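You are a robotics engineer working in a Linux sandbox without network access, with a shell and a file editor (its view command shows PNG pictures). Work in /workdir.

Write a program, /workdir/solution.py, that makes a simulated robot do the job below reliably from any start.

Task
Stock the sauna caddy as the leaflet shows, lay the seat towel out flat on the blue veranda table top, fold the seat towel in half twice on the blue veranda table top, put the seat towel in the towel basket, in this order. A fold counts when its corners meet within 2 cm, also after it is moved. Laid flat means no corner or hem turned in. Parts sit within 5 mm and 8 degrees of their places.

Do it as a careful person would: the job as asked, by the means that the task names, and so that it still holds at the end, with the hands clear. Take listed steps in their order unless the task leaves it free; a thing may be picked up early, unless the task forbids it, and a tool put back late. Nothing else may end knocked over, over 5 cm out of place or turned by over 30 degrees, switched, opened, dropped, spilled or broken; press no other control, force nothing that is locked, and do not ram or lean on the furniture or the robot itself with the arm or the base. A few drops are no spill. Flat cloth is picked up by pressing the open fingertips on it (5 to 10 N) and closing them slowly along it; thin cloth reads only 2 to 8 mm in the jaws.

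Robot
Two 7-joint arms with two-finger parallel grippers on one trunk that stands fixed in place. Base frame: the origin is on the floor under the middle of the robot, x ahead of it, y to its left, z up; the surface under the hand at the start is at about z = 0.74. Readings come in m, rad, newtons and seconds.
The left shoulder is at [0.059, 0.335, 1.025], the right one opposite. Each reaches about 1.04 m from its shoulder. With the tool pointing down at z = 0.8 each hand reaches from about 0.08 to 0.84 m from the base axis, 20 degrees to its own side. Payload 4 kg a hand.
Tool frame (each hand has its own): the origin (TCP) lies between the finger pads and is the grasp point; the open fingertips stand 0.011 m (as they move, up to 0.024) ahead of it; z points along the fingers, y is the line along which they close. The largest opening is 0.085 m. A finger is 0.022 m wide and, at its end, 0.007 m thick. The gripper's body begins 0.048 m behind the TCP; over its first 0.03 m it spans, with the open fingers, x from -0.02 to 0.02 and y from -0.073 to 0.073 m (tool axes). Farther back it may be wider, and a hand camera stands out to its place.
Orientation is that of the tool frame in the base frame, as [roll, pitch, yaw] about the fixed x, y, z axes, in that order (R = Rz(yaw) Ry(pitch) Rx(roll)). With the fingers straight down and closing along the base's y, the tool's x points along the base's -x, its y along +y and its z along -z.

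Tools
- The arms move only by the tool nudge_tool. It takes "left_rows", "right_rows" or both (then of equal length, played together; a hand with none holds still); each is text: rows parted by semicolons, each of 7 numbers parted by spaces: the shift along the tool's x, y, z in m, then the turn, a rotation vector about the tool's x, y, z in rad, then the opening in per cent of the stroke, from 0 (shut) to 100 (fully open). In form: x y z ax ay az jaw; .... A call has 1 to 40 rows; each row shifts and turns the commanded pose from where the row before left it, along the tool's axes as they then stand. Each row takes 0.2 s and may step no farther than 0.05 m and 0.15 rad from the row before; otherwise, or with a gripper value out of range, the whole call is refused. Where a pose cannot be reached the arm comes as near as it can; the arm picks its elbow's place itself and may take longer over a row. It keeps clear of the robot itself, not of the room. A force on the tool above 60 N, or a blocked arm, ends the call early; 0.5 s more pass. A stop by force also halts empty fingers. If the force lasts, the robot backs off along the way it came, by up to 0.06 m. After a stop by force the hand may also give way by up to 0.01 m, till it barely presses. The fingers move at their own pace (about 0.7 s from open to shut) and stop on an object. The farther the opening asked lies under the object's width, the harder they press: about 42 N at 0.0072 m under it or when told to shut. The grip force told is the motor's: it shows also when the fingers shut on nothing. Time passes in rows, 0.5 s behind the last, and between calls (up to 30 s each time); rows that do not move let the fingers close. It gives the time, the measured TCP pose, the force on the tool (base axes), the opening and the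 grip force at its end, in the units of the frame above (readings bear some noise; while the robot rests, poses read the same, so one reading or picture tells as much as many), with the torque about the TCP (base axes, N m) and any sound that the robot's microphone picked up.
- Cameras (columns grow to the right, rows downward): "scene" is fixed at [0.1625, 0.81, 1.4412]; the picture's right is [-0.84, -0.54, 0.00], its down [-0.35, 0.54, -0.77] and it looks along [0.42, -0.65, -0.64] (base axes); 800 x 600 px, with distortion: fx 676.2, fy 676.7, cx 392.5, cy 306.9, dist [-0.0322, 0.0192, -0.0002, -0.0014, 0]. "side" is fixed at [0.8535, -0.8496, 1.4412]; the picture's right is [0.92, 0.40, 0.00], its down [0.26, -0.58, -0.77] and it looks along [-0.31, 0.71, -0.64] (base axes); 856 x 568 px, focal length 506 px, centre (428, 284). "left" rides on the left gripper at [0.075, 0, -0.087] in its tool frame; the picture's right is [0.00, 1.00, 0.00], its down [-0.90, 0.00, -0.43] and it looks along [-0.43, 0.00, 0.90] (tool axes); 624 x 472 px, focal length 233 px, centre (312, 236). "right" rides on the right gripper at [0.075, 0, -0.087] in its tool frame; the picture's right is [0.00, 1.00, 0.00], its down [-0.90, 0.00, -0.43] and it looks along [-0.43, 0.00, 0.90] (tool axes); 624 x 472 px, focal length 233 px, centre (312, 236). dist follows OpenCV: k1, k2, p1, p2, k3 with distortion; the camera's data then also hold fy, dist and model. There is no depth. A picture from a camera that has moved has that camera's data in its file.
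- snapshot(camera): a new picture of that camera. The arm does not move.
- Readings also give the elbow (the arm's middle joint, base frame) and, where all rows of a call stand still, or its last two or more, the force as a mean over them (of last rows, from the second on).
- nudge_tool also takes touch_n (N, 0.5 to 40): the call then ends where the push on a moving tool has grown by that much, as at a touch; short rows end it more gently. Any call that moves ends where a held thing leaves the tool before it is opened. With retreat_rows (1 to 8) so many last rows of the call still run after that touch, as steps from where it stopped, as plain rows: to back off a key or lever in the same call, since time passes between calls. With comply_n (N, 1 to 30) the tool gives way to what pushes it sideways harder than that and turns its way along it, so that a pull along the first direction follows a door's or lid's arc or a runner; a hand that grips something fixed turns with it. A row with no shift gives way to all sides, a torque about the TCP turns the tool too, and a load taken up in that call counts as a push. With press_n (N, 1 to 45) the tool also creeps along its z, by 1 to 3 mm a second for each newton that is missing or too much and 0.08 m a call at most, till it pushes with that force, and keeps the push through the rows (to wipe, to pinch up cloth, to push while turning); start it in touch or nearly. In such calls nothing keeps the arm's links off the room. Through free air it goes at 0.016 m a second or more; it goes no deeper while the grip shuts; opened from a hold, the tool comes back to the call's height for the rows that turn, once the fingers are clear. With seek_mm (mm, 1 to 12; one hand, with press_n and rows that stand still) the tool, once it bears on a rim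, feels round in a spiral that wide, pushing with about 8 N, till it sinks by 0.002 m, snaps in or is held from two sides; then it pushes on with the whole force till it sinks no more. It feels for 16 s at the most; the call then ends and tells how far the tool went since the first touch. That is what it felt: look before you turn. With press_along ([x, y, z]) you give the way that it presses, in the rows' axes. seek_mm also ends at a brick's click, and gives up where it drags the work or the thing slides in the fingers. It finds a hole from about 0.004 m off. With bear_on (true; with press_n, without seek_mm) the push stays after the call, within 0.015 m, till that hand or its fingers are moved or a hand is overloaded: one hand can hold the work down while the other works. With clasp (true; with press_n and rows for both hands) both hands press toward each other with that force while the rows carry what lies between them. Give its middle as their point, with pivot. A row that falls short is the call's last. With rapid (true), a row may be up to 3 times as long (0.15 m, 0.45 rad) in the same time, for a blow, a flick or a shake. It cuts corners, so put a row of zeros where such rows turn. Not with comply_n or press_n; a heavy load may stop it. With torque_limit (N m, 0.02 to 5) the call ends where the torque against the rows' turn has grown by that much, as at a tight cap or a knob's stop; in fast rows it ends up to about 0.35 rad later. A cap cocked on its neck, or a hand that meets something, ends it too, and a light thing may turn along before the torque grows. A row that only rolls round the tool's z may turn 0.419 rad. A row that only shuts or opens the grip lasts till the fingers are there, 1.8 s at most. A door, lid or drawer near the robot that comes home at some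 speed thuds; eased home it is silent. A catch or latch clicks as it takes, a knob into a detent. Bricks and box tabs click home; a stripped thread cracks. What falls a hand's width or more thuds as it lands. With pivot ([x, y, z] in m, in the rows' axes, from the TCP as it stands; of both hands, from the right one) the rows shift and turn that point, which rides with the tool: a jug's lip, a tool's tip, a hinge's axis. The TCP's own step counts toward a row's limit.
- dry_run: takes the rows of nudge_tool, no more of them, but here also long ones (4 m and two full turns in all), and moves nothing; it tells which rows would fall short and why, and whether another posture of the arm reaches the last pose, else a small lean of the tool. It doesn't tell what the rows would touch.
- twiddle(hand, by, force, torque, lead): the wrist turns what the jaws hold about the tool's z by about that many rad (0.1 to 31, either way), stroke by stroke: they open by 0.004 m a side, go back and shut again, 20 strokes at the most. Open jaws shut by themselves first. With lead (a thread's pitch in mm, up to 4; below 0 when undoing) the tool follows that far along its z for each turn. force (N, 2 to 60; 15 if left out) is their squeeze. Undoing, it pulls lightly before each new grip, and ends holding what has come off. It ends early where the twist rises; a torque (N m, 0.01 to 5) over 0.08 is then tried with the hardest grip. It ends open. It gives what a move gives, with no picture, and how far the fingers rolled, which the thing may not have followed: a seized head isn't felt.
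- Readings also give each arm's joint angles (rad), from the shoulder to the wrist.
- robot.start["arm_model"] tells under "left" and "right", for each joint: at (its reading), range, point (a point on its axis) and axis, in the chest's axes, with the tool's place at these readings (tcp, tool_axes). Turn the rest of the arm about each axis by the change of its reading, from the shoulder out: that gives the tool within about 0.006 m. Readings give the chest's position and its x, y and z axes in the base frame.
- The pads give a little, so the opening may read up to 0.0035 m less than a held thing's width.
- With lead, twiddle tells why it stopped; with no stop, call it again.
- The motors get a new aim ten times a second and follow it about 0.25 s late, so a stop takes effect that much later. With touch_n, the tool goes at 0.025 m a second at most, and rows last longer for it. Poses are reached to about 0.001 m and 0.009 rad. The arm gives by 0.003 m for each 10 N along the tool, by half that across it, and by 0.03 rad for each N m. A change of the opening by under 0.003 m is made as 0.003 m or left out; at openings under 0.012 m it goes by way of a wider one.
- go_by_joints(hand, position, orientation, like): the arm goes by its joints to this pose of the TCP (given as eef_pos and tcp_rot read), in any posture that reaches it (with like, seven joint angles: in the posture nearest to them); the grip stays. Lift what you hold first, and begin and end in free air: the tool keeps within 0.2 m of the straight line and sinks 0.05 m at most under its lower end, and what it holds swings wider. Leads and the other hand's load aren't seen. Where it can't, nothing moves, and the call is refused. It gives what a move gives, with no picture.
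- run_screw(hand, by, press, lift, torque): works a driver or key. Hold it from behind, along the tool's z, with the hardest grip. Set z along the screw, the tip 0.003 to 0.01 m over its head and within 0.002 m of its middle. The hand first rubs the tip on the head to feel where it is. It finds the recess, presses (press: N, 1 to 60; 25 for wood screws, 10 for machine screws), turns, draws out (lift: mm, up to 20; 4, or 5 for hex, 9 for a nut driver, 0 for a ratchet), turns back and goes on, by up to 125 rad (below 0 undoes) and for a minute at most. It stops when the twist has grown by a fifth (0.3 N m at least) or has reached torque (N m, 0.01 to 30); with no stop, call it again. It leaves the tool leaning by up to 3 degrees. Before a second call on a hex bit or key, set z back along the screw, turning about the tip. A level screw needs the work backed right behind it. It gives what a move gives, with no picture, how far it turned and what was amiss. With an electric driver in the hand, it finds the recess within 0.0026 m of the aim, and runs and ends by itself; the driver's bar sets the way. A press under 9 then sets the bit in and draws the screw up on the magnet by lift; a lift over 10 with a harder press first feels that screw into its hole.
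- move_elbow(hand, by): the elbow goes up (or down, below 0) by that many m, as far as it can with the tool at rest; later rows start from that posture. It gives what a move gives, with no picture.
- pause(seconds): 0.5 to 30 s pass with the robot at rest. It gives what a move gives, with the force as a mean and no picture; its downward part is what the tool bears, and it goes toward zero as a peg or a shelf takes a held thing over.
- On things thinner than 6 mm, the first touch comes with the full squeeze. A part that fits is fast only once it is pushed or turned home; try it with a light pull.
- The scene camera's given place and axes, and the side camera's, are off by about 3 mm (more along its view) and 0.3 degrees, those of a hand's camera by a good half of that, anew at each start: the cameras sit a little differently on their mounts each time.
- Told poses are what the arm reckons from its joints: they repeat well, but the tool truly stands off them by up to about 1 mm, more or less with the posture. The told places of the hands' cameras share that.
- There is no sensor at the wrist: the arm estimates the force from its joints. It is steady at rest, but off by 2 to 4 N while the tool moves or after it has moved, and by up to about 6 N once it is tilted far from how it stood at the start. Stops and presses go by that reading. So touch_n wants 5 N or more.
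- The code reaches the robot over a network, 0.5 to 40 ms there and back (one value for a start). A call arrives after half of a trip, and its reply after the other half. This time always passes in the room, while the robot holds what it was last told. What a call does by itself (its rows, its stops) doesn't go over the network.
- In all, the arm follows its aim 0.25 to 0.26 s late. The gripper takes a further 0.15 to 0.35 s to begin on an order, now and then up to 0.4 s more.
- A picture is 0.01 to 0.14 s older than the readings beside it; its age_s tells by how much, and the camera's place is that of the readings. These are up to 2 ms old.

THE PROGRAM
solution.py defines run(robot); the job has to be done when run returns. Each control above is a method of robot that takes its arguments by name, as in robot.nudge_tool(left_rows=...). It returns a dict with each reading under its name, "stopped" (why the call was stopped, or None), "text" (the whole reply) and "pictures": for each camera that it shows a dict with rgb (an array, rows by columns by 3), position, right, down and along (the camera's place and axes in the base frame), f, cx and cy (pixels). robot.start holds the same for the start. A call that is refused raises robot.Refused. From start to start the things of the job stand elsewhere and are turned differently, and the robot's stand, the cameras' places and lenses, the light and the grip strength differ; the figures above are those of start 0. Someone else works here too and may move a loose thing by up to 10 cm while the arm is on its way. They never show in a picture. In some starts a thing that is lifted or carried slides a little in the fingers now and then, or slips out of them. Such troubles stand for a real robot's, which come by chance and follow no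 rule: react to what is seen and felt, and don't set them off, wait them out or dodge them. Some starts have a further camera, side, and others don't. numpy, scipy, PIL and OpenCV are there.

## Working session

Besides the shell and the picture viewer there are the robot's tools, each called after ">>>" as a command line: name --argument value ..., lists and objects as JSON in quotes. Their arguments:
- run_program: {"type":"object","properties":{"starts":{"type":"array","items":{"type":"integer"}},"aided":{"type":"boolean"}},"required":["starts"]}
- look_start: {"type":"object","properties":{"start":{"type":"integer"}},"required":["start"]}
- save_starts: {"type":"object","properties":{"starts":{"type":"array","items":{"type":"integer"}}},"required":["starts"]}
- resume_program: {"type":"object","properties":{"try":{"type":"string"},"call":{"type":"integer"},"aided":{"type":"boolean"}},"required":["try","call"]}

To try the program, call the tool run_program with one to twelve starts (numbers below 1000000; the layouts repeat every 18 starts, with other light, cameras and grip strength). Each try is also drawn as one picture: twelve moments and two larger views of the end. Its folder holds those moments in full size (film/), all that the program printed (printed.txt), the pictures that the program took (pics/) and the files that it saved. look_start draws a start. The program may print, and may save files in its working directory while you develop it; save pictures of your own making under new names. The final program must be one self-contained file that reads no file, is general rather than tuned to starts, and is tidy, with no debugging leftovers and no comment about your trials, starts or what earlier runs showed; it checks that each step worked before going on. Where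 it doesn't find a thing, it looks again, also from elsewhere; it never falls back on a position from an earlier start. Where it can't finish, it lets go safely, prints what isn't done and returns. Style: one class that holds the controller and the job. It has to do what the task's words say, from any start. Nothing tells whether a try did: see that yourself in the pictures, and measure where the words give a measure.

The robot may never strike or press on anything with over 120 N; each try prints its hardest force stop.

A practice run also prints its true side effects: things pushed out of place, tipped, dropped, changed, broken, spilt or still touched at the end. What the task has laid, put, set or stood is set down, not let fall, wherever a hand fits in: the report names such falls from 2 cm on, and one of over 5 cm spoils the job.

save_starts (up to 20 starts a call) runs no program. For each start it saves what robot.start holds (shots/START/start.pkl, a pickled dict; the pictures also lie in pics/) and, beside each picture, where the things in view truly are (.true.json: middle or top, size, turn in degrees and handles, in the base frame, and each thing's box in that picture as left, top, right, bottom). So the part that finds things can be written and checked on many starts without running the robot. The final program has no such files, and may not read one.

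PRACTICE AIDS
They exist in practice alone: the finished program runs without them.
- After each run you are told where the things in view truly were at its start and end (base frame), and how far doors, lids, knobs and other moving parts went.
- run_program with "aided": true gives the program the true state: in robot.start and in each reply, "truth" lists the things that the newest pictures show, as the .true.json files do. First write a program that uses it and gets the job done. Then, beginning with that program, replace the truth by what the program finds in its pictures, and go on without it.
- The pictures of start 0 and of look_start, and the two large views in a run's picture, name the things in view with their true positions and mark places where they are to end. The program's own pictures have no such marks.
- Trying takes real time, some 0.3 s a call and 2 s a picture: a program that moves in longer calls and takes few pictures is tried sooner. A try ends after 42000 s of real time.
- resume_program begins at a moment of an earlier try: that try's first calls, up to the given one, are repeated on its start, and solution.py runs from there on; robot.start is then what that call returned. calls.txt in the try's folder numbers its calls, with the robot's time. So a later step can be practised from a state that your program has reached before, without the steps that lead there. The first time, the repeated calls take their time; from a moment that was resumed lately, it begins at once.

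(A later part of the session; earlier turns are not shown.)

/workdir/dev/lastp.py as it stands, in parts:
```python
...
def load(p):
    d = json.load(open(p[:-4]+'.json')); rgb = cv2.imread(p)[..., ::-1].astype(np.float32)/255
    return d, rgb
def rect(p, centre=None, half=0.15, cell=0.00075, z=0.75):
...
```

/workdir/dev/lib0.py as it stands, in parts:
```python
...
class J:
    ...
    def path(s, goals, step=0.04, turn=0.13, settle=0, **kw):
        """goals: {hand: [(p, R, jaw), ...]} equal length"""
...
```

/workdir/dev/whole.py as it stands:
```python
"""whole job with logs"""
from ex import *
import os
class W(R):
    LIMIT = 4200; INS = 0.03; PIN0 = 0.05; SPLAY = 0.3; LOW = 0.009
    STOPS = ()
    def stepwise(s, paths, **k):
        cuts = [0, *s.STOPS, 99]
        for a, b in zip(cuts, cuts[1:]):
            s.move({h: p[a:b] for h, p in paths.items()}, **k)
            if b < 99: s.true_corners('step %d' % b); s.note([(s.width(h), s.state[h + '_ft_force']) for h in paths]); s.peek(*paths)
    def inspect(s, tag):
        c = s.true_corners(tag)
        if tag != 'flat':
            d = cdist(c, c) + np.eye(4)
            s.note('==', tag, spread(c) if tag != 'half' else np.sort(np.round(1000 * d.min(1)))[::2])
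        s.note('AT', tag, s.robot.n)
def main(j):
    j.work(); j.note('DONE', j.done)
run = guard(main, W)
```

View /workdir/v/a.png

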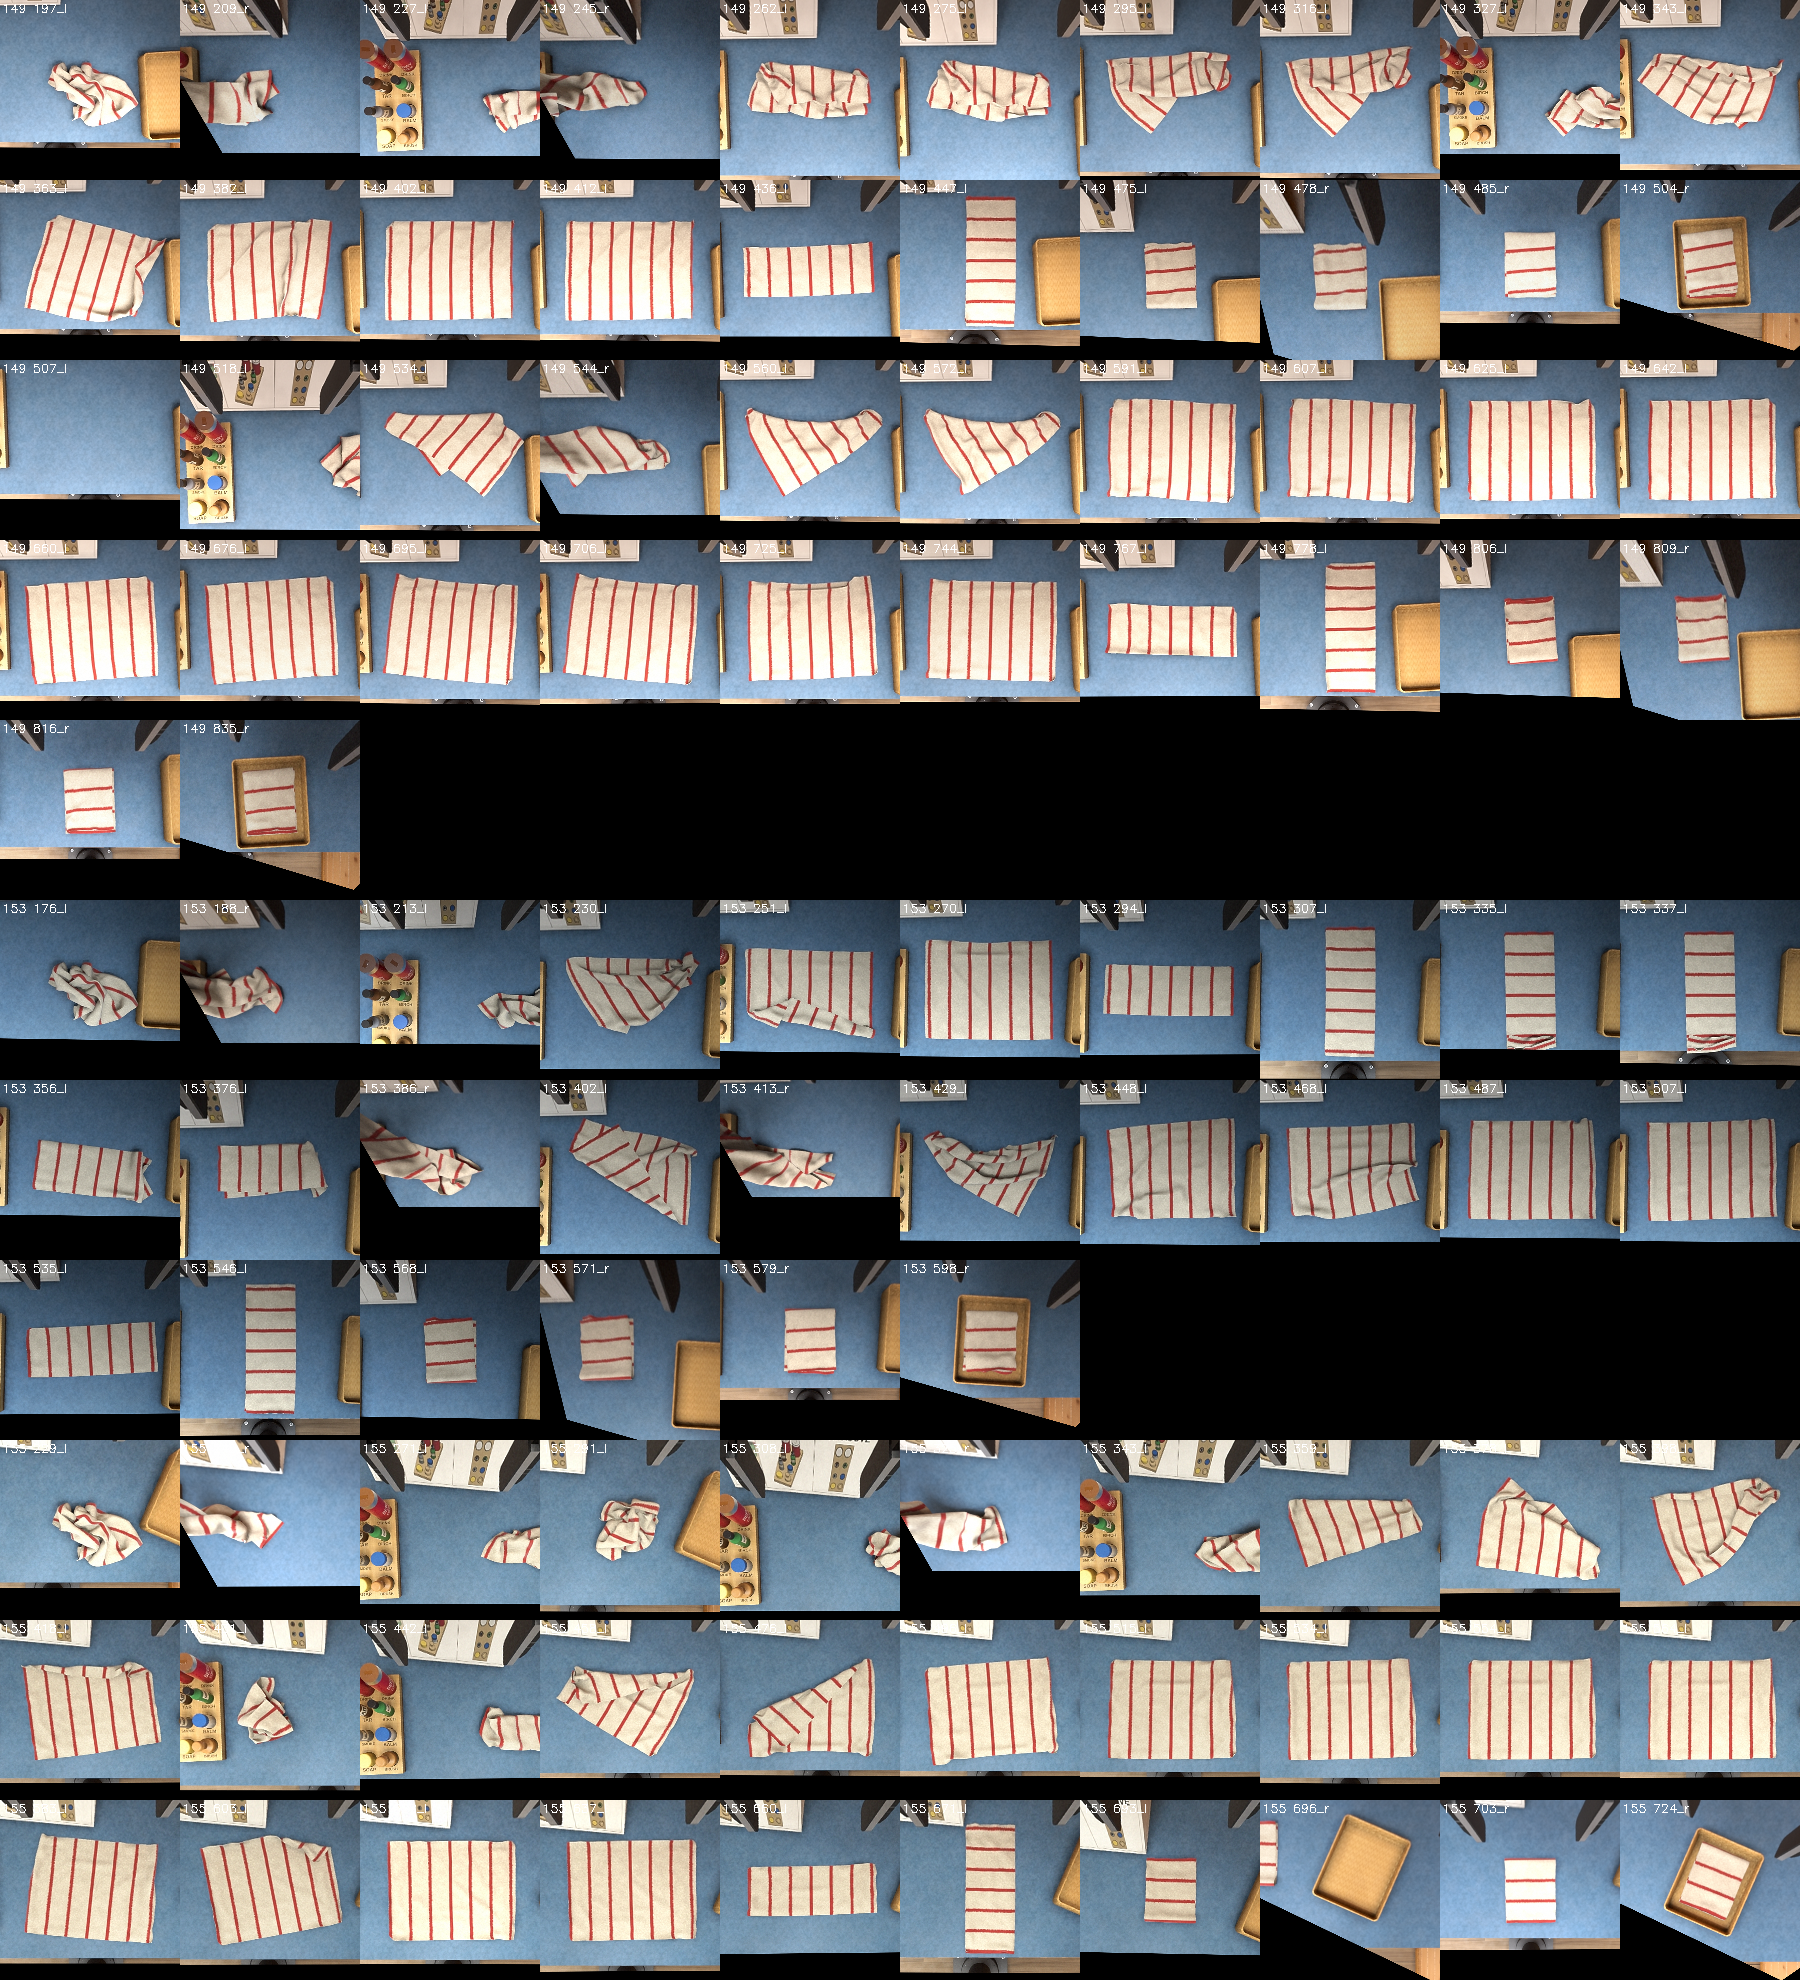

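```bash
cd /workdir; ls runs/162_start149/pics | grep png | awk -F_ '$1>410 && $1<510' | tr '\n' ' '; echo; ls runs/162_start153/pics | grep png | awk -F_ '$1>268 && $1<340' | tr '\n' ' '; cat > dev/lastr.py <<'EOF'
import sys, glob, os, json, numpy as np, cv2
from lastp import rect
ims=[]
for s,a,b in ((149,412,504),(153,270,335)):
    ps = sorted(glob.glob(f'/workdir/runs/162_start{s}/pics/*.png'), key=lambda p:int(os.path.basename(p).split('_')[0]))
    for p in ps:
        if a<=int(os.path.basename(p).split('_')[0])<=b:
            d=json.load(open(p[:-4]+'.json'))
            im = rect(p,half=.24,cell=.48/360)[:360,:360].copy() if d['position'][2]>1.0 else cv2.imread(p)[60:420,132:492].copy()
            cv2.putText(im,f'{s} '+os.path.basename(p)[:5],(2,12),0,.4,(255,255,255)); ims.append(im)
while len(ims)%5: ims.append(0*ims[0])
cv2.imwrite('/workdir/v/a.png', np.vstack([np.hstack(ims[i:i+5]) for i in range(0,len(ims),5)]))
EOF
cd dev; python3 lastr.py; sed -n 262,305p ../runs/162_start153/calls.txt | tr '\n' ';'; sed -n 700,737p core.py; sed -n 1260,1297p core.py; sed -n 1376,1432p core.py
```

```text
412_left.png 423_left.png 424_right.png 436_left.png 447_left.png 464_left.png 465_right.png 475_left.png 478_right.png 485_right.png 504_right.png 507_left.png 
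270_left.png 282_left.png 283_right.png 294_left.png 307_left.png 335_left.png 337_left.png 262 527.1 s nudge_tool;263 530.2 s nudge_tool;264 532.8 s nudge_tool;265 532.9 s snapshot;266 535.6 s nudge_tool;267 543.7 s nudge_tool;268 546.1 s nudge_tool;269 547.4 s nudge_tool;270 549.3 s nudge_tool;271 551.2 s nudge_tool;272 553.2 s nudge_tool;273 559.1 s nudge_tool;274 561.4 s nudge_tool;275 562.4 s nudge_tool;276 564.2 s nudge_tool;277 566.1 s nudge_tool;278 568.0 s nudge_tool;279 573.8 s nudge_tool;280 576.0 s nudge_tool;281 577.0 s nudge_tool;282 578.9 s nudge_tool;283 580.7 s nudge_tool;284 582.7 s nudge_tool;285 588.4 s nudge_tool;286 590.6 s nudge_tool;287 599.1 s nudge_tool;288 599.9 s nudge_tool;289 600.8 s nudge_tool;290 603.2 s nudge_tool;291 603.3 s snapshot;292 604.8 s nudge_tool;293 604.9 s snapshot;294 607.6 s nudge_tool;295 615.8 s nudge_tool;296 619.5 s nudge_tool;297 620.9 s nudge_tool;298 622.6 s nudge_tool;299 624.7 s nudge_tool;300 628.0 s nudge_tool;301 630.6 s nudge_tool;302 637.5 s nudge_tool;303 638.6 s nudge_tool;304 643.2 s nudge_tool;305 644.6 s nudge_tool;        place, axes = self.tool(hand)
        yaw, pitch, roll = Rotation.from_matrix(axes * [-1, 1, -1]).as_euler("ZYX")
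        old = self.goal[hand]
        self.goal[hand] = Pose(*place, old.yaw + wrap(yaw - old.yaw), -pitch, roll, old.gap)

    def move(self, paths, pace=0.045, rest=0, stroking=False, **options):
        """Lead each hand of `paths` through its list of poses. Returns whether they arrived.

        Hands that are stroking go on when the robot stops them because cloth has slid off their fingers."""
        at = {hand: self.tool(hand) for hand in paths}
        rows = [{hand: Pose(*at[hand][0], *self.goal[hand][3:]) for hand in paths}]
        for leg in zip(*paths.values()):
            begin, change = rows[-1], {hand: np.subtract(end, rows[-1][hand]) for hand, end in zip(paths, leg)}
            count = int(np.ceil(max(max(np.linalg.norm(way[:3]) / pace, np.linalg.norm(way[3:6]) / 0.12, 1) for way in change.values())))
            rows += [{hand: Pose(*(begin[hand] + share * change[hand]))._replace(gap=end.gap) for hand, end in zip(paths, leg)}
                     for share in np.arange(1, count + 1) / count]
        self.goal.update(rows[-1])
        rows = rows[1:] + rows[-1:] * rest
        while rows:
            texts = {hand + "_rows": row_text(at[hand], [row[hand] for row in rows[:40]]) for hand in paths}
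            self.state = self.robot.nudge_tool(**texts, **options)
            slid = stroking and re.search(r"row (\d+).*left the tool", self.state["stopped"] or "")
            if slid:
                at, rows = {hand: self.tool(hand) for hand in paths}, rows[max(int(slid[1]) - 1, 1):]
            elif self.state["stopped"] or any(np.linalg.norm(self.tool(hand)[0] - pose[:3]) > 0.015 for hand, pose in rows[:40][-1].items()):
                break
            else:
                at, rows = {hand: (pose[:3], tool_axes(pose)) for hand, pose in rows[:40][-1].items()}, rows[40:]
        arrived = not (rows and self.state["stopped"])
        for hand in paths:
            (place, axes), goal = self.tool(hand), self.goal[hand]
            miss = np.linalg.norm(place - goal[:3])
            if self.state["stopped"] or miss > 0.01 or Rotation.from_matrix(axes.T @ tool_axes(goal)).magnitude() > 0.025:
                self.resync(hand)
            arrived = arrived and miss < 0.015
        return arrived

    def go(self, hand, *poses, **options):
    def hands_at(self, hold, gap):
        """Both hands' poses in a hold. Close together they lean apart, and the nearer one gives way to the other."""
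        line = heading(hold.angle)
        places = {hand: hold[:2] + SIDE[hand] * hold.span / 2 * line for hand in SIDE}
        far, near = sorted(SIDE, key=lambda hand: -places[hand][0])
        splay, tilt, inward = 2.5 * (0.17 - hold.span), hold.tilt * forward(hold), SIDE[near] * line
        spots = {hand: (places[hand], hold.lift + SIDE[hand] * hold.cant / 2, hold.angle + self.twist[hand], gap) for hand in SIDE}
        poses = {far: self.leaning(far, *spots[far], tilt + max(splay, hold.splay) * inward)}
        splay = max(2 * splay - tool_axes(poses[far])[:2, 2] @ inward, hold.splay)
        poses[near] = self.leaning(near, *spots[near], tilt - splay * inward, poses[far])
        return {hand: poses[hand] for hand in SIDE}

    def carry(self, *holds, gap=0.0, pace=0.04, **options):
        """Lead both hands together through some holds. Returns whether they arrived."""
        steps = []
        for hold in holds:
            change = np.subtract(hold, self.hold)
            count = int(np.ceil(max((np.linalg.norm(change[:3]) + abs(change[4]) / 2) / pace, abs(change[3]) / 0.1, 1)))
            steps += [self.hands_at(Hold(*(self.hold + change * (k + 1) / count)), gap) for k in range(count)]
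            self.hold = hold
        if self.move({hand: [step[hand] for step in steps] for hand in SIDE}, **options):
            return True
        astray = max(np.linalg.norm(self.tool(hand)[0] - pose[:3]) for hand, pose in steps[-1].items())
        return not self.state["stopped"] and astray < 0.06 and self.move({hand: [pose] for hand, pose in steps[-1].items()}, **options)

    def fingertips(self, hand):
        """Where a hand's shut fingertips are, as x, y and height over the table."""
        place, axes = self.tool(hand)
        return place + tip_reach(0) * axes[:, 2] - TABLE * UP

    def measure_hold(self):
        """Take the hold from where the shut fingertips are."""
        self.hold = hold_between(*map(self.fingertips, SIDE))

    def grips(self, *hands):
        return all(self.goal[hand].gap == 0 and 0.0007 < self.width(hand) < 0.014 for hand in hands)

    def pinch(self, poses, drift=(0.0, 0.0), most=STROKE):
    def approach(self, hold, gap):
        """Bring both open hands over a hold. Returns whether they got there."""
        self.park(*SIDE)
        self.hold = READY
        ready = self.move({hand: [pose] for hand, pose in self.hands_at(self.hold, gap).items()})
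        ready = ready and self.carry(hold._replace(lift=0.14), gap=gap)
        self.hold = hold._replace(lift=0.02)
        return ready

    def pinch_pair(self, hold, gap, most=0.009):
        """Pinch the cloth at both places of a hold, whose tilt pins it under the forward or the rear fingers.

        Returns whether both jaws have cloth."""
        poses, drift = self.hands_at(hold, gap), np.sign(hold.tilt) * forward(hold)
        ready = self.approach(hold, gap) and self.move({hand: [pose._replace(z=pose.z + 0.025)] for hand, pose in poses.items()}, rest=1)
        self.hold = shifted(self.hold, gap / 2 * drift)
        return ready and self.pinch(poses, drift, most)

    def lay(self, plan, gap):
        """Pinch the cloth and carry out a planned lay. Returns whether both hands kept it to the end."""
        if not self.pinch_pair(plan.grip, gap):
            self.drop(*SIDE)
            return False
        held = self.carry(self.hold._replace(lift=0.05), *plan.up, rest=5) and self.grips(*SIDE)
        self.note("hung", held, [self.width(hand) for hand in SIDE])
        held = held and self.carry(plan.down[0], pace=0.02, rest=1)
        if held and self.carry(*plan.down[1:], pace=0.025) and self.grips(*SIDE):
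            self.release(*plan.off)
            return True
        self.abandon()
        return False

    def release(self, hold, *sweep):
        """Open the fingers on the way to a hold, sweep on through more holds, and leave."""
        self.carry(hold, gap=0.03, rest=3)
        if sweep:
            self.carry(*sweep, gap=0.03, pace=0.012)
        self.carry(self.hold._replace(lift=0.15, tilt=0.0), gap=0.03)
        self.park(*SIDE)

    def abandon(self):
        """Set down in the clear whatever the hands still hold."""
        holding = [hand for hand in SIDE if self.grips(hand)]
        if holding and all(self.goal[hand].gap == 0 for hand in SIDE):
            self.measure_hold()
            aside = sum(SIDE[hand] for hand in holding) * self.hold.span / 2
            self.carry(self.hold._replace(lift=max(self.hold.lift, 0.25)),
                       Hold(self.site[0], self.site[1] - aside / 2, 0.4, np.pi / 2, self.hold.span))
        if len(holding) == 2:
            self.carry(Hold(self.site[0] + 0.08, self.site[1], 0.02, np.pi / 2, min(self.hold.span, 0.3)))
        elif holding:
            hand = holding[0]
            self.park(OTHER[hand])
            self.go(hand, *(self.leaning(hand, self.site + (ahead, SIDE[hand] * aside), lift, 0.0, 0.0)
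                            for ahead, aside, lift in ((0.0, -0.05, 0.4), (0.05, 0.12, 0.02))))
        self.drop(*SIDE)
```

View /workdir/v/a.png

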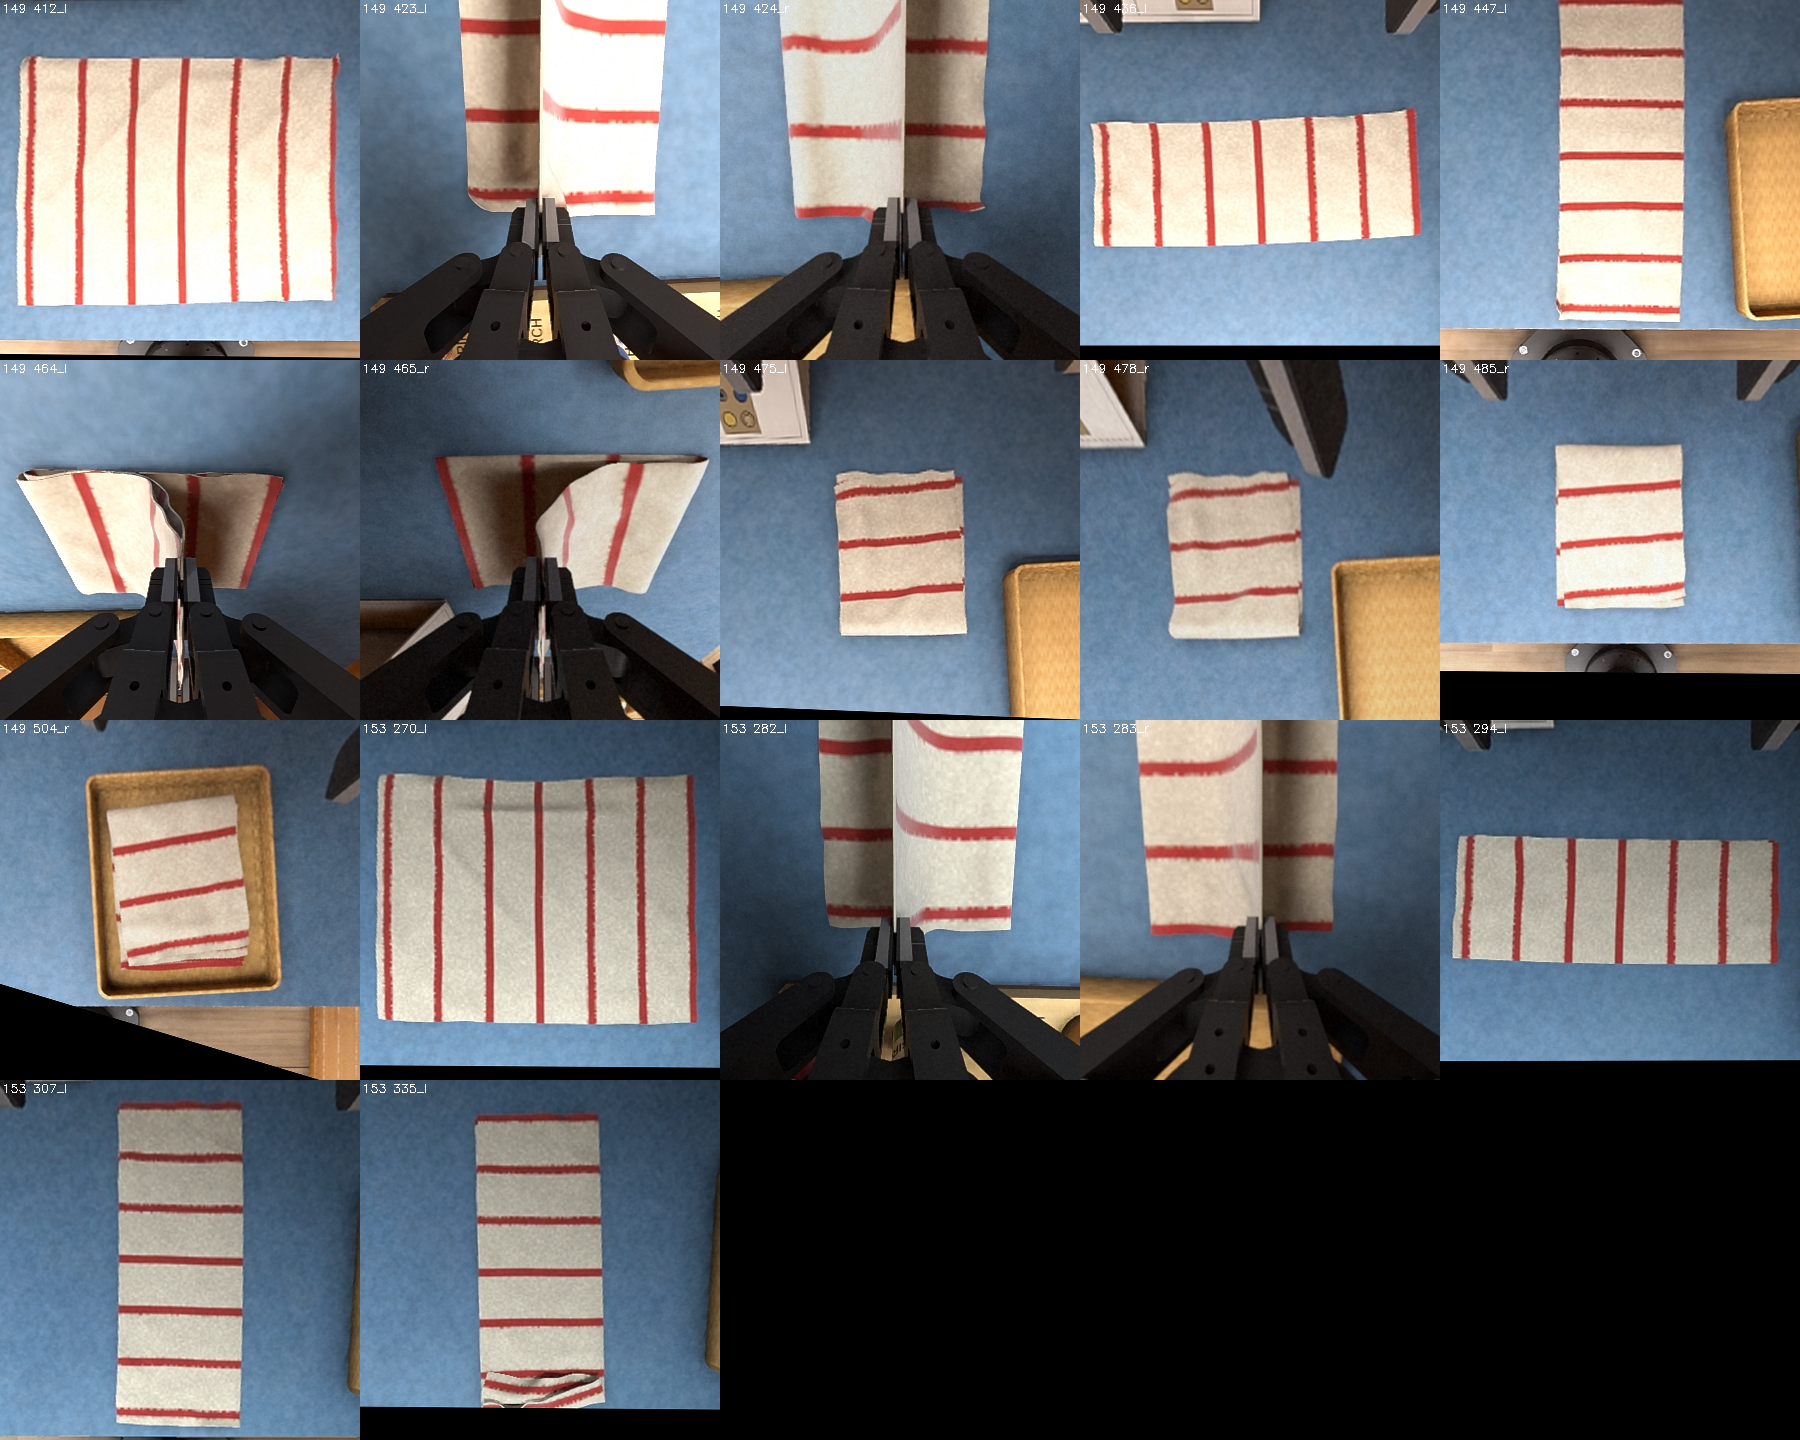

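```bash
cd /workdir; ls runs/152_start142; cat > dev/wid.py <<'EOF'
import glob,re,os
for d in sorted(glob.glob('/workdir/runs/1[3-6]*_start*')):
    f=[x for x in glob.glob(d+'/*.txt') if 'log' in os.path.basename(x)]
    if not f: continue
    out=[];L=None;front=''
    for l in open(f[0]):
        m=re.search(r'STEP fold (\d)',l)
        if m: L=m[1]; out.append('| L'+L)
        if 'STEP stow' in l: L='4'; out.append('| L4')
        m=re.search(r'front ([\d.]+)',l)
        if m: front=m[1][:5]
        m=re.search(r'scooped \[([-\d.e]+), ([-\d.e]+)\] (.*)',l)
        if m: out.append('%.1f/%.1f'%(1000*float(m[1]),1000*float(m[2]))+('' if m[3].strip()=='None' else '!'))
    if any('/' in o for o in out): print(os.path.basename(d).replace('_start','s'),front,' '.join(out))
EOF
python3 dev/wid.py | tail -90
```

```text
calls.txt
film
film.png
log.txt
pics
printed.txt
solution.py
views.pkl
130s58 0.274 | L1 1.6/1.6 | L2 2.3/2.9 | L4 8.1/6.5
133s58 0.274 | L2 2.3/3.1
134s58 0.274 | L2 2.3/3.1
135s58 0.274 | L2 2.3/7.5
137s58 0.274 | L2 2.3/2.9
138s58 0.274 | L1 1.6/1.6 | L2 2.3/2.9 | L4 4.4/6.5
139s58 0.274 | L2 2.3/3.1
140s58 0.274 | L1 1.6/1.6 | L2 2.3/2.9 | L4 4.4/4.7
141s105 0.376 | L1 1.7/1.9 | L2 3.6/10.8 | L4 6.7/5.5
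141s106 0.226 | L1 1.9/1.9 | L2 2.4/5.3 | L4 6.7/4.1
141s107 0.277 | L1 1.9/1.5 | L1 12.2/1.9 | L2 2.3/2.3 | L4 4.2/4.6
141s90 0.376 | L1 1.5/2.1 | L2 2.5/2.5 | L4 4.0/7.2
141s92 0.226 | L1 1.4/2.2 | L2 2.9/2.9 | L4 5.0/5.0
141s93 0.274 | L1 1.9/1.9 | L2 2.4/2.4 | L4 3.6/3.2 4.0/3.2 4.0/3.2 | L1 1.9/1.9 | L2 2.9/3.2 | L4 4.0/10.3
141s95 0.325 | L1 1.6/1.9 | L2 2.4/2.4 | L4 4.0/4.8
141s98 0.274 | L1 2.0/2.0 | L2 2.9/11.6 | L4 4.3/4.3
142s58 0.274 3.1/2.9
143s58 0.274 3.1/7.3
144s58 0.274 9.1/3.1
145s58 0.274 2.1/2.9
146s58 0.274 2.3/3.1
147s58 0.274 10.4/2.9
148s58 0.274 2.9/2.3
149s58 0.274 2.3/3.6
150s0 0.373 | L1 1.5/1.9 | L2 2.5/2.5 | L4 3.1/4.3 2.8/3.1 8.7/7.1 | L1 1.5/1.5 | L2 2.8/2.5 | L4 4.0/4.0
150s101 0.277 | L1 1.6/1.6 | L2 2.4/2.4 | L4 4.0/4.0 | L1 1.6/2.0 | L2 2.4/2.4 | L4 4.0/5.2 | L1 1.6/1.6 | L2 1.2/2.4 1.6/1.6 2.8/5.6 | L4 8.0/4.4
150s105 0.376 | L1 1.9/1.7 | L2 2.4/2.4 | L4 4.1/4.1 | L1 1.7/1.9 | L2 2.4/6.5 2.9/5.5 | L4
150s109 0.325 | L1 1.5/1.5 | L2 2.4/2.4 | L4 3.9/3.9 | L1 1.5/2.1 | L2 2.4/2.4 | L4 3.9/4.5 | L1 1.5/1.5 | L2 2.4/2.7 | L4 3.9/4.8
150s114 0.223 | L1 2.0/2.0 | L2 2.4/2.7 | L4 4.4/5.6 | L1 1.6/2.0 | L2 2.7/2.4 | L4 4.0/4.4 | L1 2.0/2.0 | L2 2.7/2.7 | L4 4.4/5.6
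150s118 0.277 | L1 1.6/1.6 | L1 0.7/1.6 0.0/1.6 0.0/1.6 | L1 0.0/1.6 0.0/2.1 2.1/2.1
150s121 0.277 | L1 1.7/1.7 | L2 2.3/2.3 | L4 9.9/4.1 | L1 2.0/0.0 1.7/0.9
150s122 0.274 | L1 1.6/2.0 | L1 1.6/2.0 | L1 0.0/1.6 1.6/1.6 | L1 1.6/2.0
150s4 0.274 | L1 1.5/1.5 | L2 1.5/2.4 3.6/7.5 | L4 | L1 1.2/2.7
150s92 0.226 | L1 0.0/2.2 0.0/1.4 0.0/1.4 | L1 85.3/85.3 85.3/85.3 85.3/85.3 | L1 1.4/2.2 | L2 2.9/2.5 | L4 5.8/4.3 | L1 1.4/11.5 | L2 2.2/2.5 | L4 4.3/4.0
150s93 0.274 | L1 1.6/1.9 | L1 1.9/1.6 | L1 0.0/1.9 0.0/1.6 1.9/1.6
150s99 0.325 | L1 1.6/1.6 | L2 2.4/2.4 | L4 4.0/4.0 | L1 1.6/1.6 | L2 2.4/2.4 | L4 4.0/4.8
152s126 0.373 | L1 2.0/2.0 | L2 2.3/2.9 | L4 3.2/7.5
152s128 0.226 | L1 1.6/1.6 | L2 2.7/2.4 | L4 4.0/4.0
152s129 0.277 | L1 2.0/2.0 | L2 2.4/2.4 | L4 5.2/4.4
152s130 0.274 | L1 1.9/1.9 | L2 2.7/2.7 | L4 6.5/4.3
152s132 0.223 | L1 8.1/1.6 2.3/1.6 | L2 2.3/2.3 | L4 4.0/6.0
152s133 0.226 | L1 1.5/1.5 | L2 2.4/2.4 | L4 4.1/3.6
152s136 0.271 | L1 0.9/2.0
152s138 0.220 | L1 2.1/8.4 1.8/2.1 | L2 2.4/2.4 | L4 3.8/4.6
152s140 0.271 | L1 1.5/1.5 | L2 2.5/2.5 | L4 4.0/4.5
152s141 0.376 | L1 2.1/2.1 | L2 2.4/2.4 | L4 5.1/4.5
152s142 0.229 | L1 1.9/1.9 | L2 2.3/2.3 | L4 2.3/5.3 2.3/7.2 0.0/9.1
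152s143 0.274 | L1 1.7/1.7 | L2 2.3/2.3 | L4 4.1/4.1
161s142 0.229 | L1 1.9/1.9 | L2 2.3/2.3 | L4 4.2/4.6
```

```bash
cd /workdir; cat dev/j2.py; cat dev/res.py; cat dev/devjob.py; cat dev/once.py; sed -n 275,302p runs/162_start154/calls.txt | tr '\n' ';'; sed -n 663,700p dev/core.py; sed -n 879,900p dev/core.py;  sed -n 985,1005p dev/core.py; sed -n 1202,1260p dev/core.py; head -30 runs/152_start136/log.txt
```

```text
"""steps from a resumed state"""
from whole import *
def main(j):
    k = counter(); v = VARIANTS[k % len(VARIANTS)]
    j.restore(v['FROM']); j.__dict__.update(v); j.note('VAR', v); corners = None
    for step in v['DO'].split():
        if corners is None and step != 'flat':
            j.park(*SIDE); cloth = j.see_towel(j.site)
            corners = j.lies_as(cloth, dict(again=HALF, stow=QUARTER).get(step, TOWEL), 0.06, 0.06)
        if step in ('flip', 'far', 'near', 'side'): j.spread(cloth, 0, step); corners = None
        if step == 'smooth': j.smooth(cloth, corners, 0.0); corners = None
        if step == 'look': corners = None
        if step in ('flat', 'once', 'again'):
            corners = j.lay_flat() if step == 'flat' else getattr(j, 'fold_' + step)(corners)
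            if corners is None: return
        if step == 'stow': j.note('STOWED', j.stow(corners))
VARIANTS = eval(open('/workdir/dev/variants.txt').read())
run = guard(main, W)
"""set a job up for a resumed try"""
from devjob import *
import re
class R(Dev):
    DEPTH=0.002; INSET=0.012; GAP=0.04; ROUNDS=6; FOLD_GAP=0.04
    def restore(s, run):
        log = open(f'/workdir/runs/{run}/log.txt').read(); f = lambda t: np.array(t.split(), float)
        m = re.findall(r'calibrated \[(.*?)\] \S+ \[(.*?)\]', log)[-1]
        s.caddy = f(m[0]); s.mount['left'] = f(m[1]) / 1000
        s.leaflet = f(re.findall(r'leaflet \[(.*?)\]', log)[-1]); s.basket = f(re.findall(r'basket \[(.*?)\]', log)[-1])
        s.front = float(re.findall(r'front ([\d.]+)', log)[-1]); s.site = f(re.findall(r'site \[(.*?)\]', log)[-1])
        s.stocked = list(PARTS)
        s.note('calibrated', s.caddy, 1, s.mount['left'] * 1000); s.note('leaflet', s.leaflet); s.note('front', s.front, 'basket', s.basket); s.note('site', s.site); s.note('STOCKED')
        for h in SIDE:
            s.goal[h] = s.goal[h]._replace(yaw=s.wrist_yaw(h, s.goal[h], s.goal[h].yaw)[0])
    def truth(s):
        return (s.things('seat towel') or [None])[0]
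    def tell(s, tag):
        t = s.truth()
        if t: s.note('T', tag, 'open', t['lies_open'], 'top', t['top_z'], t['own_corners'])
    def true_corners(s, tag=None):
        s.robot.snapshot(camera='scene')
        c = np.array(s.truth()['own_corners'])
        if tag: s.note('C', tag, np.round((c - (0, 0, 0.741)) * 1000).astype(int).tolist(), s.truth()['top_z'])
        return c
    def peek(s, *hands):
        for h in hands: s.look(h)
    def side(s, place, way=(0.0, 1.0), hand='right', lean=0.55, lift=0.05):
        way = np.array(way); old = s.goal[hand]
        yaw = s.wrist_yaw(hand, place, bearing(way))[0]
        s.go(hand, s.leaning(hand, place, 0.13, yaw, STROKE), s.leaning(hand, place, lift, yaw, STROKE, lean * way), rest=2); s.look(hand)
        s.go(hand, s.leaning(hand, place, 0.13, yaw, STROKE))
    def scene(s):
        s.robot.snapshot(camera='scene')
def guard(fn, cls=R):
    def run(robot):
        j = cls(robot)
        try: fn(j)
        except Exception: j.note(traceback.format_exc())
        finally: j.save()
    return run
import sys, pickle, time, json, traceback
sys.path.insert(0, '/workdir/dev')
from core import *
import core
np.set_printoptions(suppress=True, linewidth=200, precision=4)
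NAMES = {'first can': 'berry cordial can', 'second can': 'berry cordial can', 'green bottle': 'green scent bottle', 'brown bottle': 'brown scent bottle',
         'grey bottle': 'grey scent bottle', 'balm pot': 'foot balm pot', 'soap': 'round yellow soap', 'brush': 'round bath brush'}

def watchdog(limit):
    """Ends a practice try that takes too long."""
    import threading, os, signal, faulthandler
    def late(*a): raise TimeoutError('watchdog')
    try:
        signal.signal(signal.SIGALRM, late); signal.alarm(int(limit))
    except ValueError:
        pass
    t = threading.Timer(limit + 120, lambda: os._exit(3)); t.daemon = True; t.start()

class Spy:
    """Logs every call of the robot."""
    def __init__(s, robot):
        s._r = robot; s.start = robot.start; s.Refused = robot.Refused; s.n = 0; s.truth = robot.start.get('truth'); s.t = robot.start.get('t', 0)
        s.f = open('log.txt', 'w', buffering=1); s.t0 = time.time()
    def __getattr__(s, name):
        fn = getattr(s._r, name)
        def call(**kw):
            r = fn(**kw); s.n += 1
            if r.get('truth') and (name == 'snapshot' or not s.truth): s.truth = r['truth']
            s.t = r.get('t', s.t)
            if r.get('stopped') and 'as much as was asked' not in r['stopped']: print(f'  [{s.n}] STOP', r['stopped'][:200], file=s.f)
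            for l in r['text'].split('\n'):
                if name != 'dry_run' and any(k in l for k in ('out of reach', 'sound', 'heard', 'thud', 'click')): print(f'  [{s.n}] !!', l[:200], file=s.f)
            return r
        return call

class Dev(SaunaJob):
    LIMIT = 3300
    def __init__(s, robot):
        s.views = []; watchdog(s.LIMIT)
        super().__init__(Spy(robot))
    def note(s, *a):
        print(f'[{s.robot.n} v{len(s.views) - 1} t{s.robot.t:.0f} r{time.time() - s.robot.t0:.0f}]', *a, file=s.robot.f)
    def look(s, hand):
        v = super().look(hand)
        s.views.append(dict(hand=hand, tool=v['tool'], gap=s.width(hand), truth=s.robot.truth, mount=s.mount[hand].copy(), n=s.robot.n, goal=dict(s.goal),
                            tools={h: s.tool(h) for h in SIDE}, by=sys._getframe(1).f_code.co_name))
        v['index'] = len(s.views) - 1; s.save()
        return v
    def save(s):
        pickle.dump(s.views, open('views.pkl', 'wb'))
    def things(s, name):
        return [t for t in s.robot.truth if t['name'] == name] if s.robot.truth else []
"""whole job with logs, one round only"""
from whole import *
core.LAST_ROUND = 0; core.PATIENCE = 1100
275 546.0 s nudge_tool;276 547.9 s nudge_tool;277 547.9 s snapshot;278 549.9 s nudge_tool;279 552.9 s nudge_tool;280 555.0 s nudge_tool;281 556.3 s nudge_tool;282 558.0 s nudge_tool;283 559.8 s nudge_tool;284 561.7 s nudge_tool;285 569.2 s nudge_tool;286 576.1 s nudge_tool;287 576.1 s snapshot;288 576.2 s snapshot;289 578.3 s nudge_tool;290 579.6 s nudge_tool;291 581.1 s nudge_tool;292 582.4 s nudge_tool;293 584.1 s nudge_tool;294 586.0 s nudge_tool;295 589.1 s nudge_tool;296 593.2 s go_by_joints;297 596.3 s go_by_joints;298 598.5 s nudge_tool;299 598.5 s snapshot;300 600.7 s nudge_tool;301 603.7 s nudge_tool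;302 605.6 s nudge_tool;class SaunaJob:
    """The controller of both arms and the job that they do."""

    def __init__(self, robot):
        self.robot = robot
        self.state = robot.start
        self.mount = {hand: np.zeros(6) for hand in SIDE}
        self.goal = {hand: Pose(0, 0, 0, 0.0) for hand in SIDE}
        for hand in SIDE:
            self.resync(hand)
        self.caddy = None
        self.leaflet = None
        self.basket = None
        self.front = None
        self.site = None
        self.hold = None
        self.lip = 0.0
        self.twist = {}
        self.last_lay = None
        self.stalled = 0
        self.balked = []
        self.loose = {}
        self.stocked = []
        self.done = 0

    # ---- arms ----

    def tool(self, hand):
        """The measured place and axes of a tool."""
        return (np.array(self.state[hand + "_eef_pos"]),
                Rotation.from_euler("xyz", self.state[hand + "_tcp_rot"]).as_matrix())

    def width(self, hand):
        return self.state[hand + "_gripper_width"]

    def resync(self, hand):
        """Take the measured pose as the hand's goal."""
        place, axes = self.tool(hand)
    def find_caddy(self, view):
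        """The caddy's frame in a picture, tried both ways round, and its support."""
        frame = self.spot_caddy(view)[0]
        flipped = np.r_[placed(frame, (0, 0.009)), frame[2] + np.pi]
        guesses = [frame, flipped] + ([] if self.caddy is None else [self.caddy])
        return max((self.fit_caddy([view], guess) for guess in guesses), key=lambda fit: fit[1])

    def calibrate(self, views):
        """See the caddy from three more sides, to learn its place and how the left camera truly sits."""
        views = list(views)
        base = self.wrist_yaw("left", self.caddy, bearing(self.caddy[:2] - SHOULDER["left"][:2]) + 0.25)[0]
        for turn, z in ((0.0, 0.97), (1.5, 0.92), (3.0, 0.95)):
            self.go("left", Pose(*self.caddy[:2], z, base + turn), rest=2)
            views.append(self.look("left"))
        frame = self.fit_caddy(views, self.caddy, (8, 4, 2, 1.5), calibrate=True)[0]
        self.note("calibrated", frame, 1, self.mount["left"] * 1000)
        if self.mount["left"].any():
            self.caddy = frame

    # ---- picking and placing ----

    def obstacles(self, spared):
    def take_stock(self, turn):
        """Find the caddy, the leaflet and the loose parts, and stand a fallen part up. Returns whether stocking can go on."""
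        views = self.survey(turn)
        leaflet, contrast = find_leaflet(views)
        if contrast > 0.3:
            self.leaflet = leaflet
        caddy, support = max((self.find_caddy(view) for view in (views[0], views[-1])), key=lambda fit: fit[1])
        self.note("leaflet", leaflet, round(contrast, 2), "caddy", caddy, round(support, 2))
        if support < 0.45:
            return False
        self.caddy = caddy
        if not self.mount["left"].any():
            self.calibrate([views[0], views[-1]])
            views = [remounted(view, self.mount["left"]) for view in views]
        self.find_parts(views)
        due = PARTS[len(self.stocked)]
        if len(self.loose) + len(self.stocked) < len(PARTS) and self.sits(due, views):
            self.stocked.append(due)
            self.find_parts(views)
        return not any(self.stand_up(part, views) for part in PARTS[len(self.stocked):] if part not in self.loose)

    def follow_basket(self):
        """Look where the basket stands now."""
        basket, contrast = find_basket([self.look_down("right", self.basket[:2], 1.08)], *(self.basket + np.outer((-1, 1), (0.13, 0.13, 0.6))))
        self.note("basket now", np.round(1000 * (basket - self.basket)), round(contrast, 2))
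        if contrast > 0.4:
            self.basket = basket

    # ---- handling the towel ----

    def leaning(self, hand, place, lift, yaw, gap, tilt=(0.0, 0.0), other=None):
        """The most upright reachable pose with the fingertips over a place, clear of the other arm if its pose is given.

        Near the table both fingertips stay equally high, but for a tilt that is asked."""
        azimuth = bearing(np.subtract(place, SHOULDER[hand][:2]))
        yaw = azimuth + SIDE[hand] * np.clip(SIDE[hand] * (yaw - azimuth), 0.13, 5.95)
        away = heading(azimuth - yaw) * np.sign(np.linalg.norm(place - 0.32 * np.array(tilt) - SHOULDER[hand][:2]) - 0.35)
        ways = [unit(away * (1, 0)), away] if lift < 0.03 and (gap > 0.037 or place[0] < self.front + 0.03) else [away]
        for way, lean in ((way, lean) for way in ways for lean in np.arange(0, 0.6 if way[1] == 0 else 1.2, 0.02)):
            slope = np.sin(lean) * way + tilt @ spin(yaw)
            ahead, aside = unit(slope) * min(np.linalg.norm(slope), 0.94)
            pose = Pose(0, 0, 0, yaw, np.arcsin(ahead / np.sqrt(1 - aside ** 2)), np.arcsin(aside), gap)
            axes = tool_axes(pose)
            tips = raised(place, TABLE + lift + np.abs(axes[2, :2]) @ (0.011, gap / 2 + 0.005))
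            pose = Pose(*(tips - tip_reach(gap) * axes[:, 2]), *pose[3:])
            clear = other is None or cdist([wrist(pose)], forearm(OTHER[hand], other)).min() > 0.115
            if clear and self.spare_reach(hand, pose) > 0.012:
                break
        return pose

    def nearest_yaw(self, hand, place, way):
        """The yaw nearest to the hand's own in which its fingers close along a way."""
        yaws = [self.wrist_yaw(hand, place, bearing(way) + turn) for turn in (np.pi / 2, -np.pi / 2)]
        return sorted(yaws, key=lambda choice: abs(choice[0] - self.goal[hand].yaw) + 10 * (choice[1] < 0))[0][0]

    def fits(self, hand, pose):
        """Whether a hand reaches a pose and has room there."""
        posts = self.obstacles(None)
        posts = posts[np.linalg.norm(posts[:, :2] - pose[:2], axis=1) < 0.2]
        return self.spare_reach(hand, pose) > 0.01 and self.clearance(pose, box_points(hand_boxes(pose.gap), 0.02), posts) > 0.004

    def apart(self, *poses):
        """The least distance between the hands in two poses."""
        one, other = (pose[:3] + box_points(hand_boxes(pose.gap), 0.025) @ tool_axes(pose).T for pose in poses)
        return cdist(one, other).min()

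    def park(self, *hands):
        """Take empty hands up and out of the way."""
        paths = {}
        for hand in hands:
            now = self.goal[hand]
            paths[hand] = [now if now.z > 0.88 else self.leaning(hand, now[:2], 0.13, now.yaw, now.gap),
                           self.park_pose(hand)._replace(gap=STROKE)]
        arrived = self.move(paths)
        for hand in hands:
            if not arrived or np.abs(np.subtract(self.state[hand + "_joint angles"], POSTURE)[[0, 2, 4]]).max() > 0.9:
                self.note("HOME", hand, self.state[hand + "_joint angles"])
                self.home(hand)

    def hands_at(self, hold, gap):
[14 v4 t31 r48] leaflet [ 0.7243  0.3883 -0.031 ] 0.54 caddy [0.4957 0.5593 4.5113] 1.0
[20 v7 t44 r61] calibrated [0.4959 0.5609 4.5143] 0.9993434011818779 [ 0.2673  2.4567 -1.025  -2.3857 -1.4977  2.895 ]
[20 v7 t44 r100] found soap [0.3223 0.155 ] 0.75 0.467
[20 v7 t44 r100] found first can [0.545  0.3785] 0.59 0.288
[20 v7 t44 r100] found second can [0.6068 0.1613] 0.58 0.285
[20 v7 t44 r100] found balm pot [0.523 0.304] 0.6 0.281
[20 v7 t44 r100] found brush [0.397  0.3165] 0.55 0.243
[20 v7 t44 r100] found green bottle [0.589  0.2958] 0.54 0.236
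[20 v7 t44 r100] found grey bottle [0.4013 0.164 ] 0.52 0.216
[20 v7 t44 r100] found brown bottle [0.6368 0.393 ] 0.49 0.199
[22 v8 t58 r112] hover first can [0.545 0.379 0.81  4.189 0.    0.    0.069] [ 0.  -0.5  0. ] 0.59
[25 v8 t63 r115] shut 0.0505 19.6
[28 v9 t66 r121] caddy [ 0.6 -0.1  0.5] 0.78
[30 v10 t67 r123] caddy [ 0.3 -0.5  0.3] 0.65
[32 v10 t70 r127] down (0, 0) [0.1 0.3 0.6]
[35 v11 t73 r130] after [-0.2  0.   0. ] 0.62
[37 v12 t77 r135] hover second can [0.607 0.161 0.81  4.189 0.    0.    0.069] [ 0.3 -1.2  0. ] 0.58
[40 v12 t82 r139] shut 0.0505 18.7
[43 v13 t86 r145] caddy [-0.4  0.2 -0.3] 0.86
[45 v14 t87 r148] caddy [-0.3 -0.4  0.5] 0.7
[47 v14 t90 r151] down (0, 0) [ 0.1  0.5 -0.6]
[50 v15 t92 r154] after [-0.2  1.   0. ] 0.61
[52 v16 t96 r159] hover green bottle [0.589 0.296 0.799 3.665 0.    0.    0.05 ] [-0.2 -1.5  0. ] 0.42
[55 v16 t101 r164] shut 0.0336 19.5
[58 v17 t105 r170] caddy [ 0.2  0.2 -1.7] 0.67
[60 v18 t106 r172] caddy [-0.3 -0.1 -1.1] 0.5
[62 v18 t109 r176] down (0, 0) [0.3 0.7 1. ]
[65 v19 t111 r179] after [1.  0.5 0. ] 0.54
[67 v20 t116 r187] hover brown bottle [0.637 0.393 0.799 3.403 0.    0.    0.05 ] [ 1.3 -0.2  0. ] 0.45
[70 v20 t121 r191] shut 0.0331 19.0
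```

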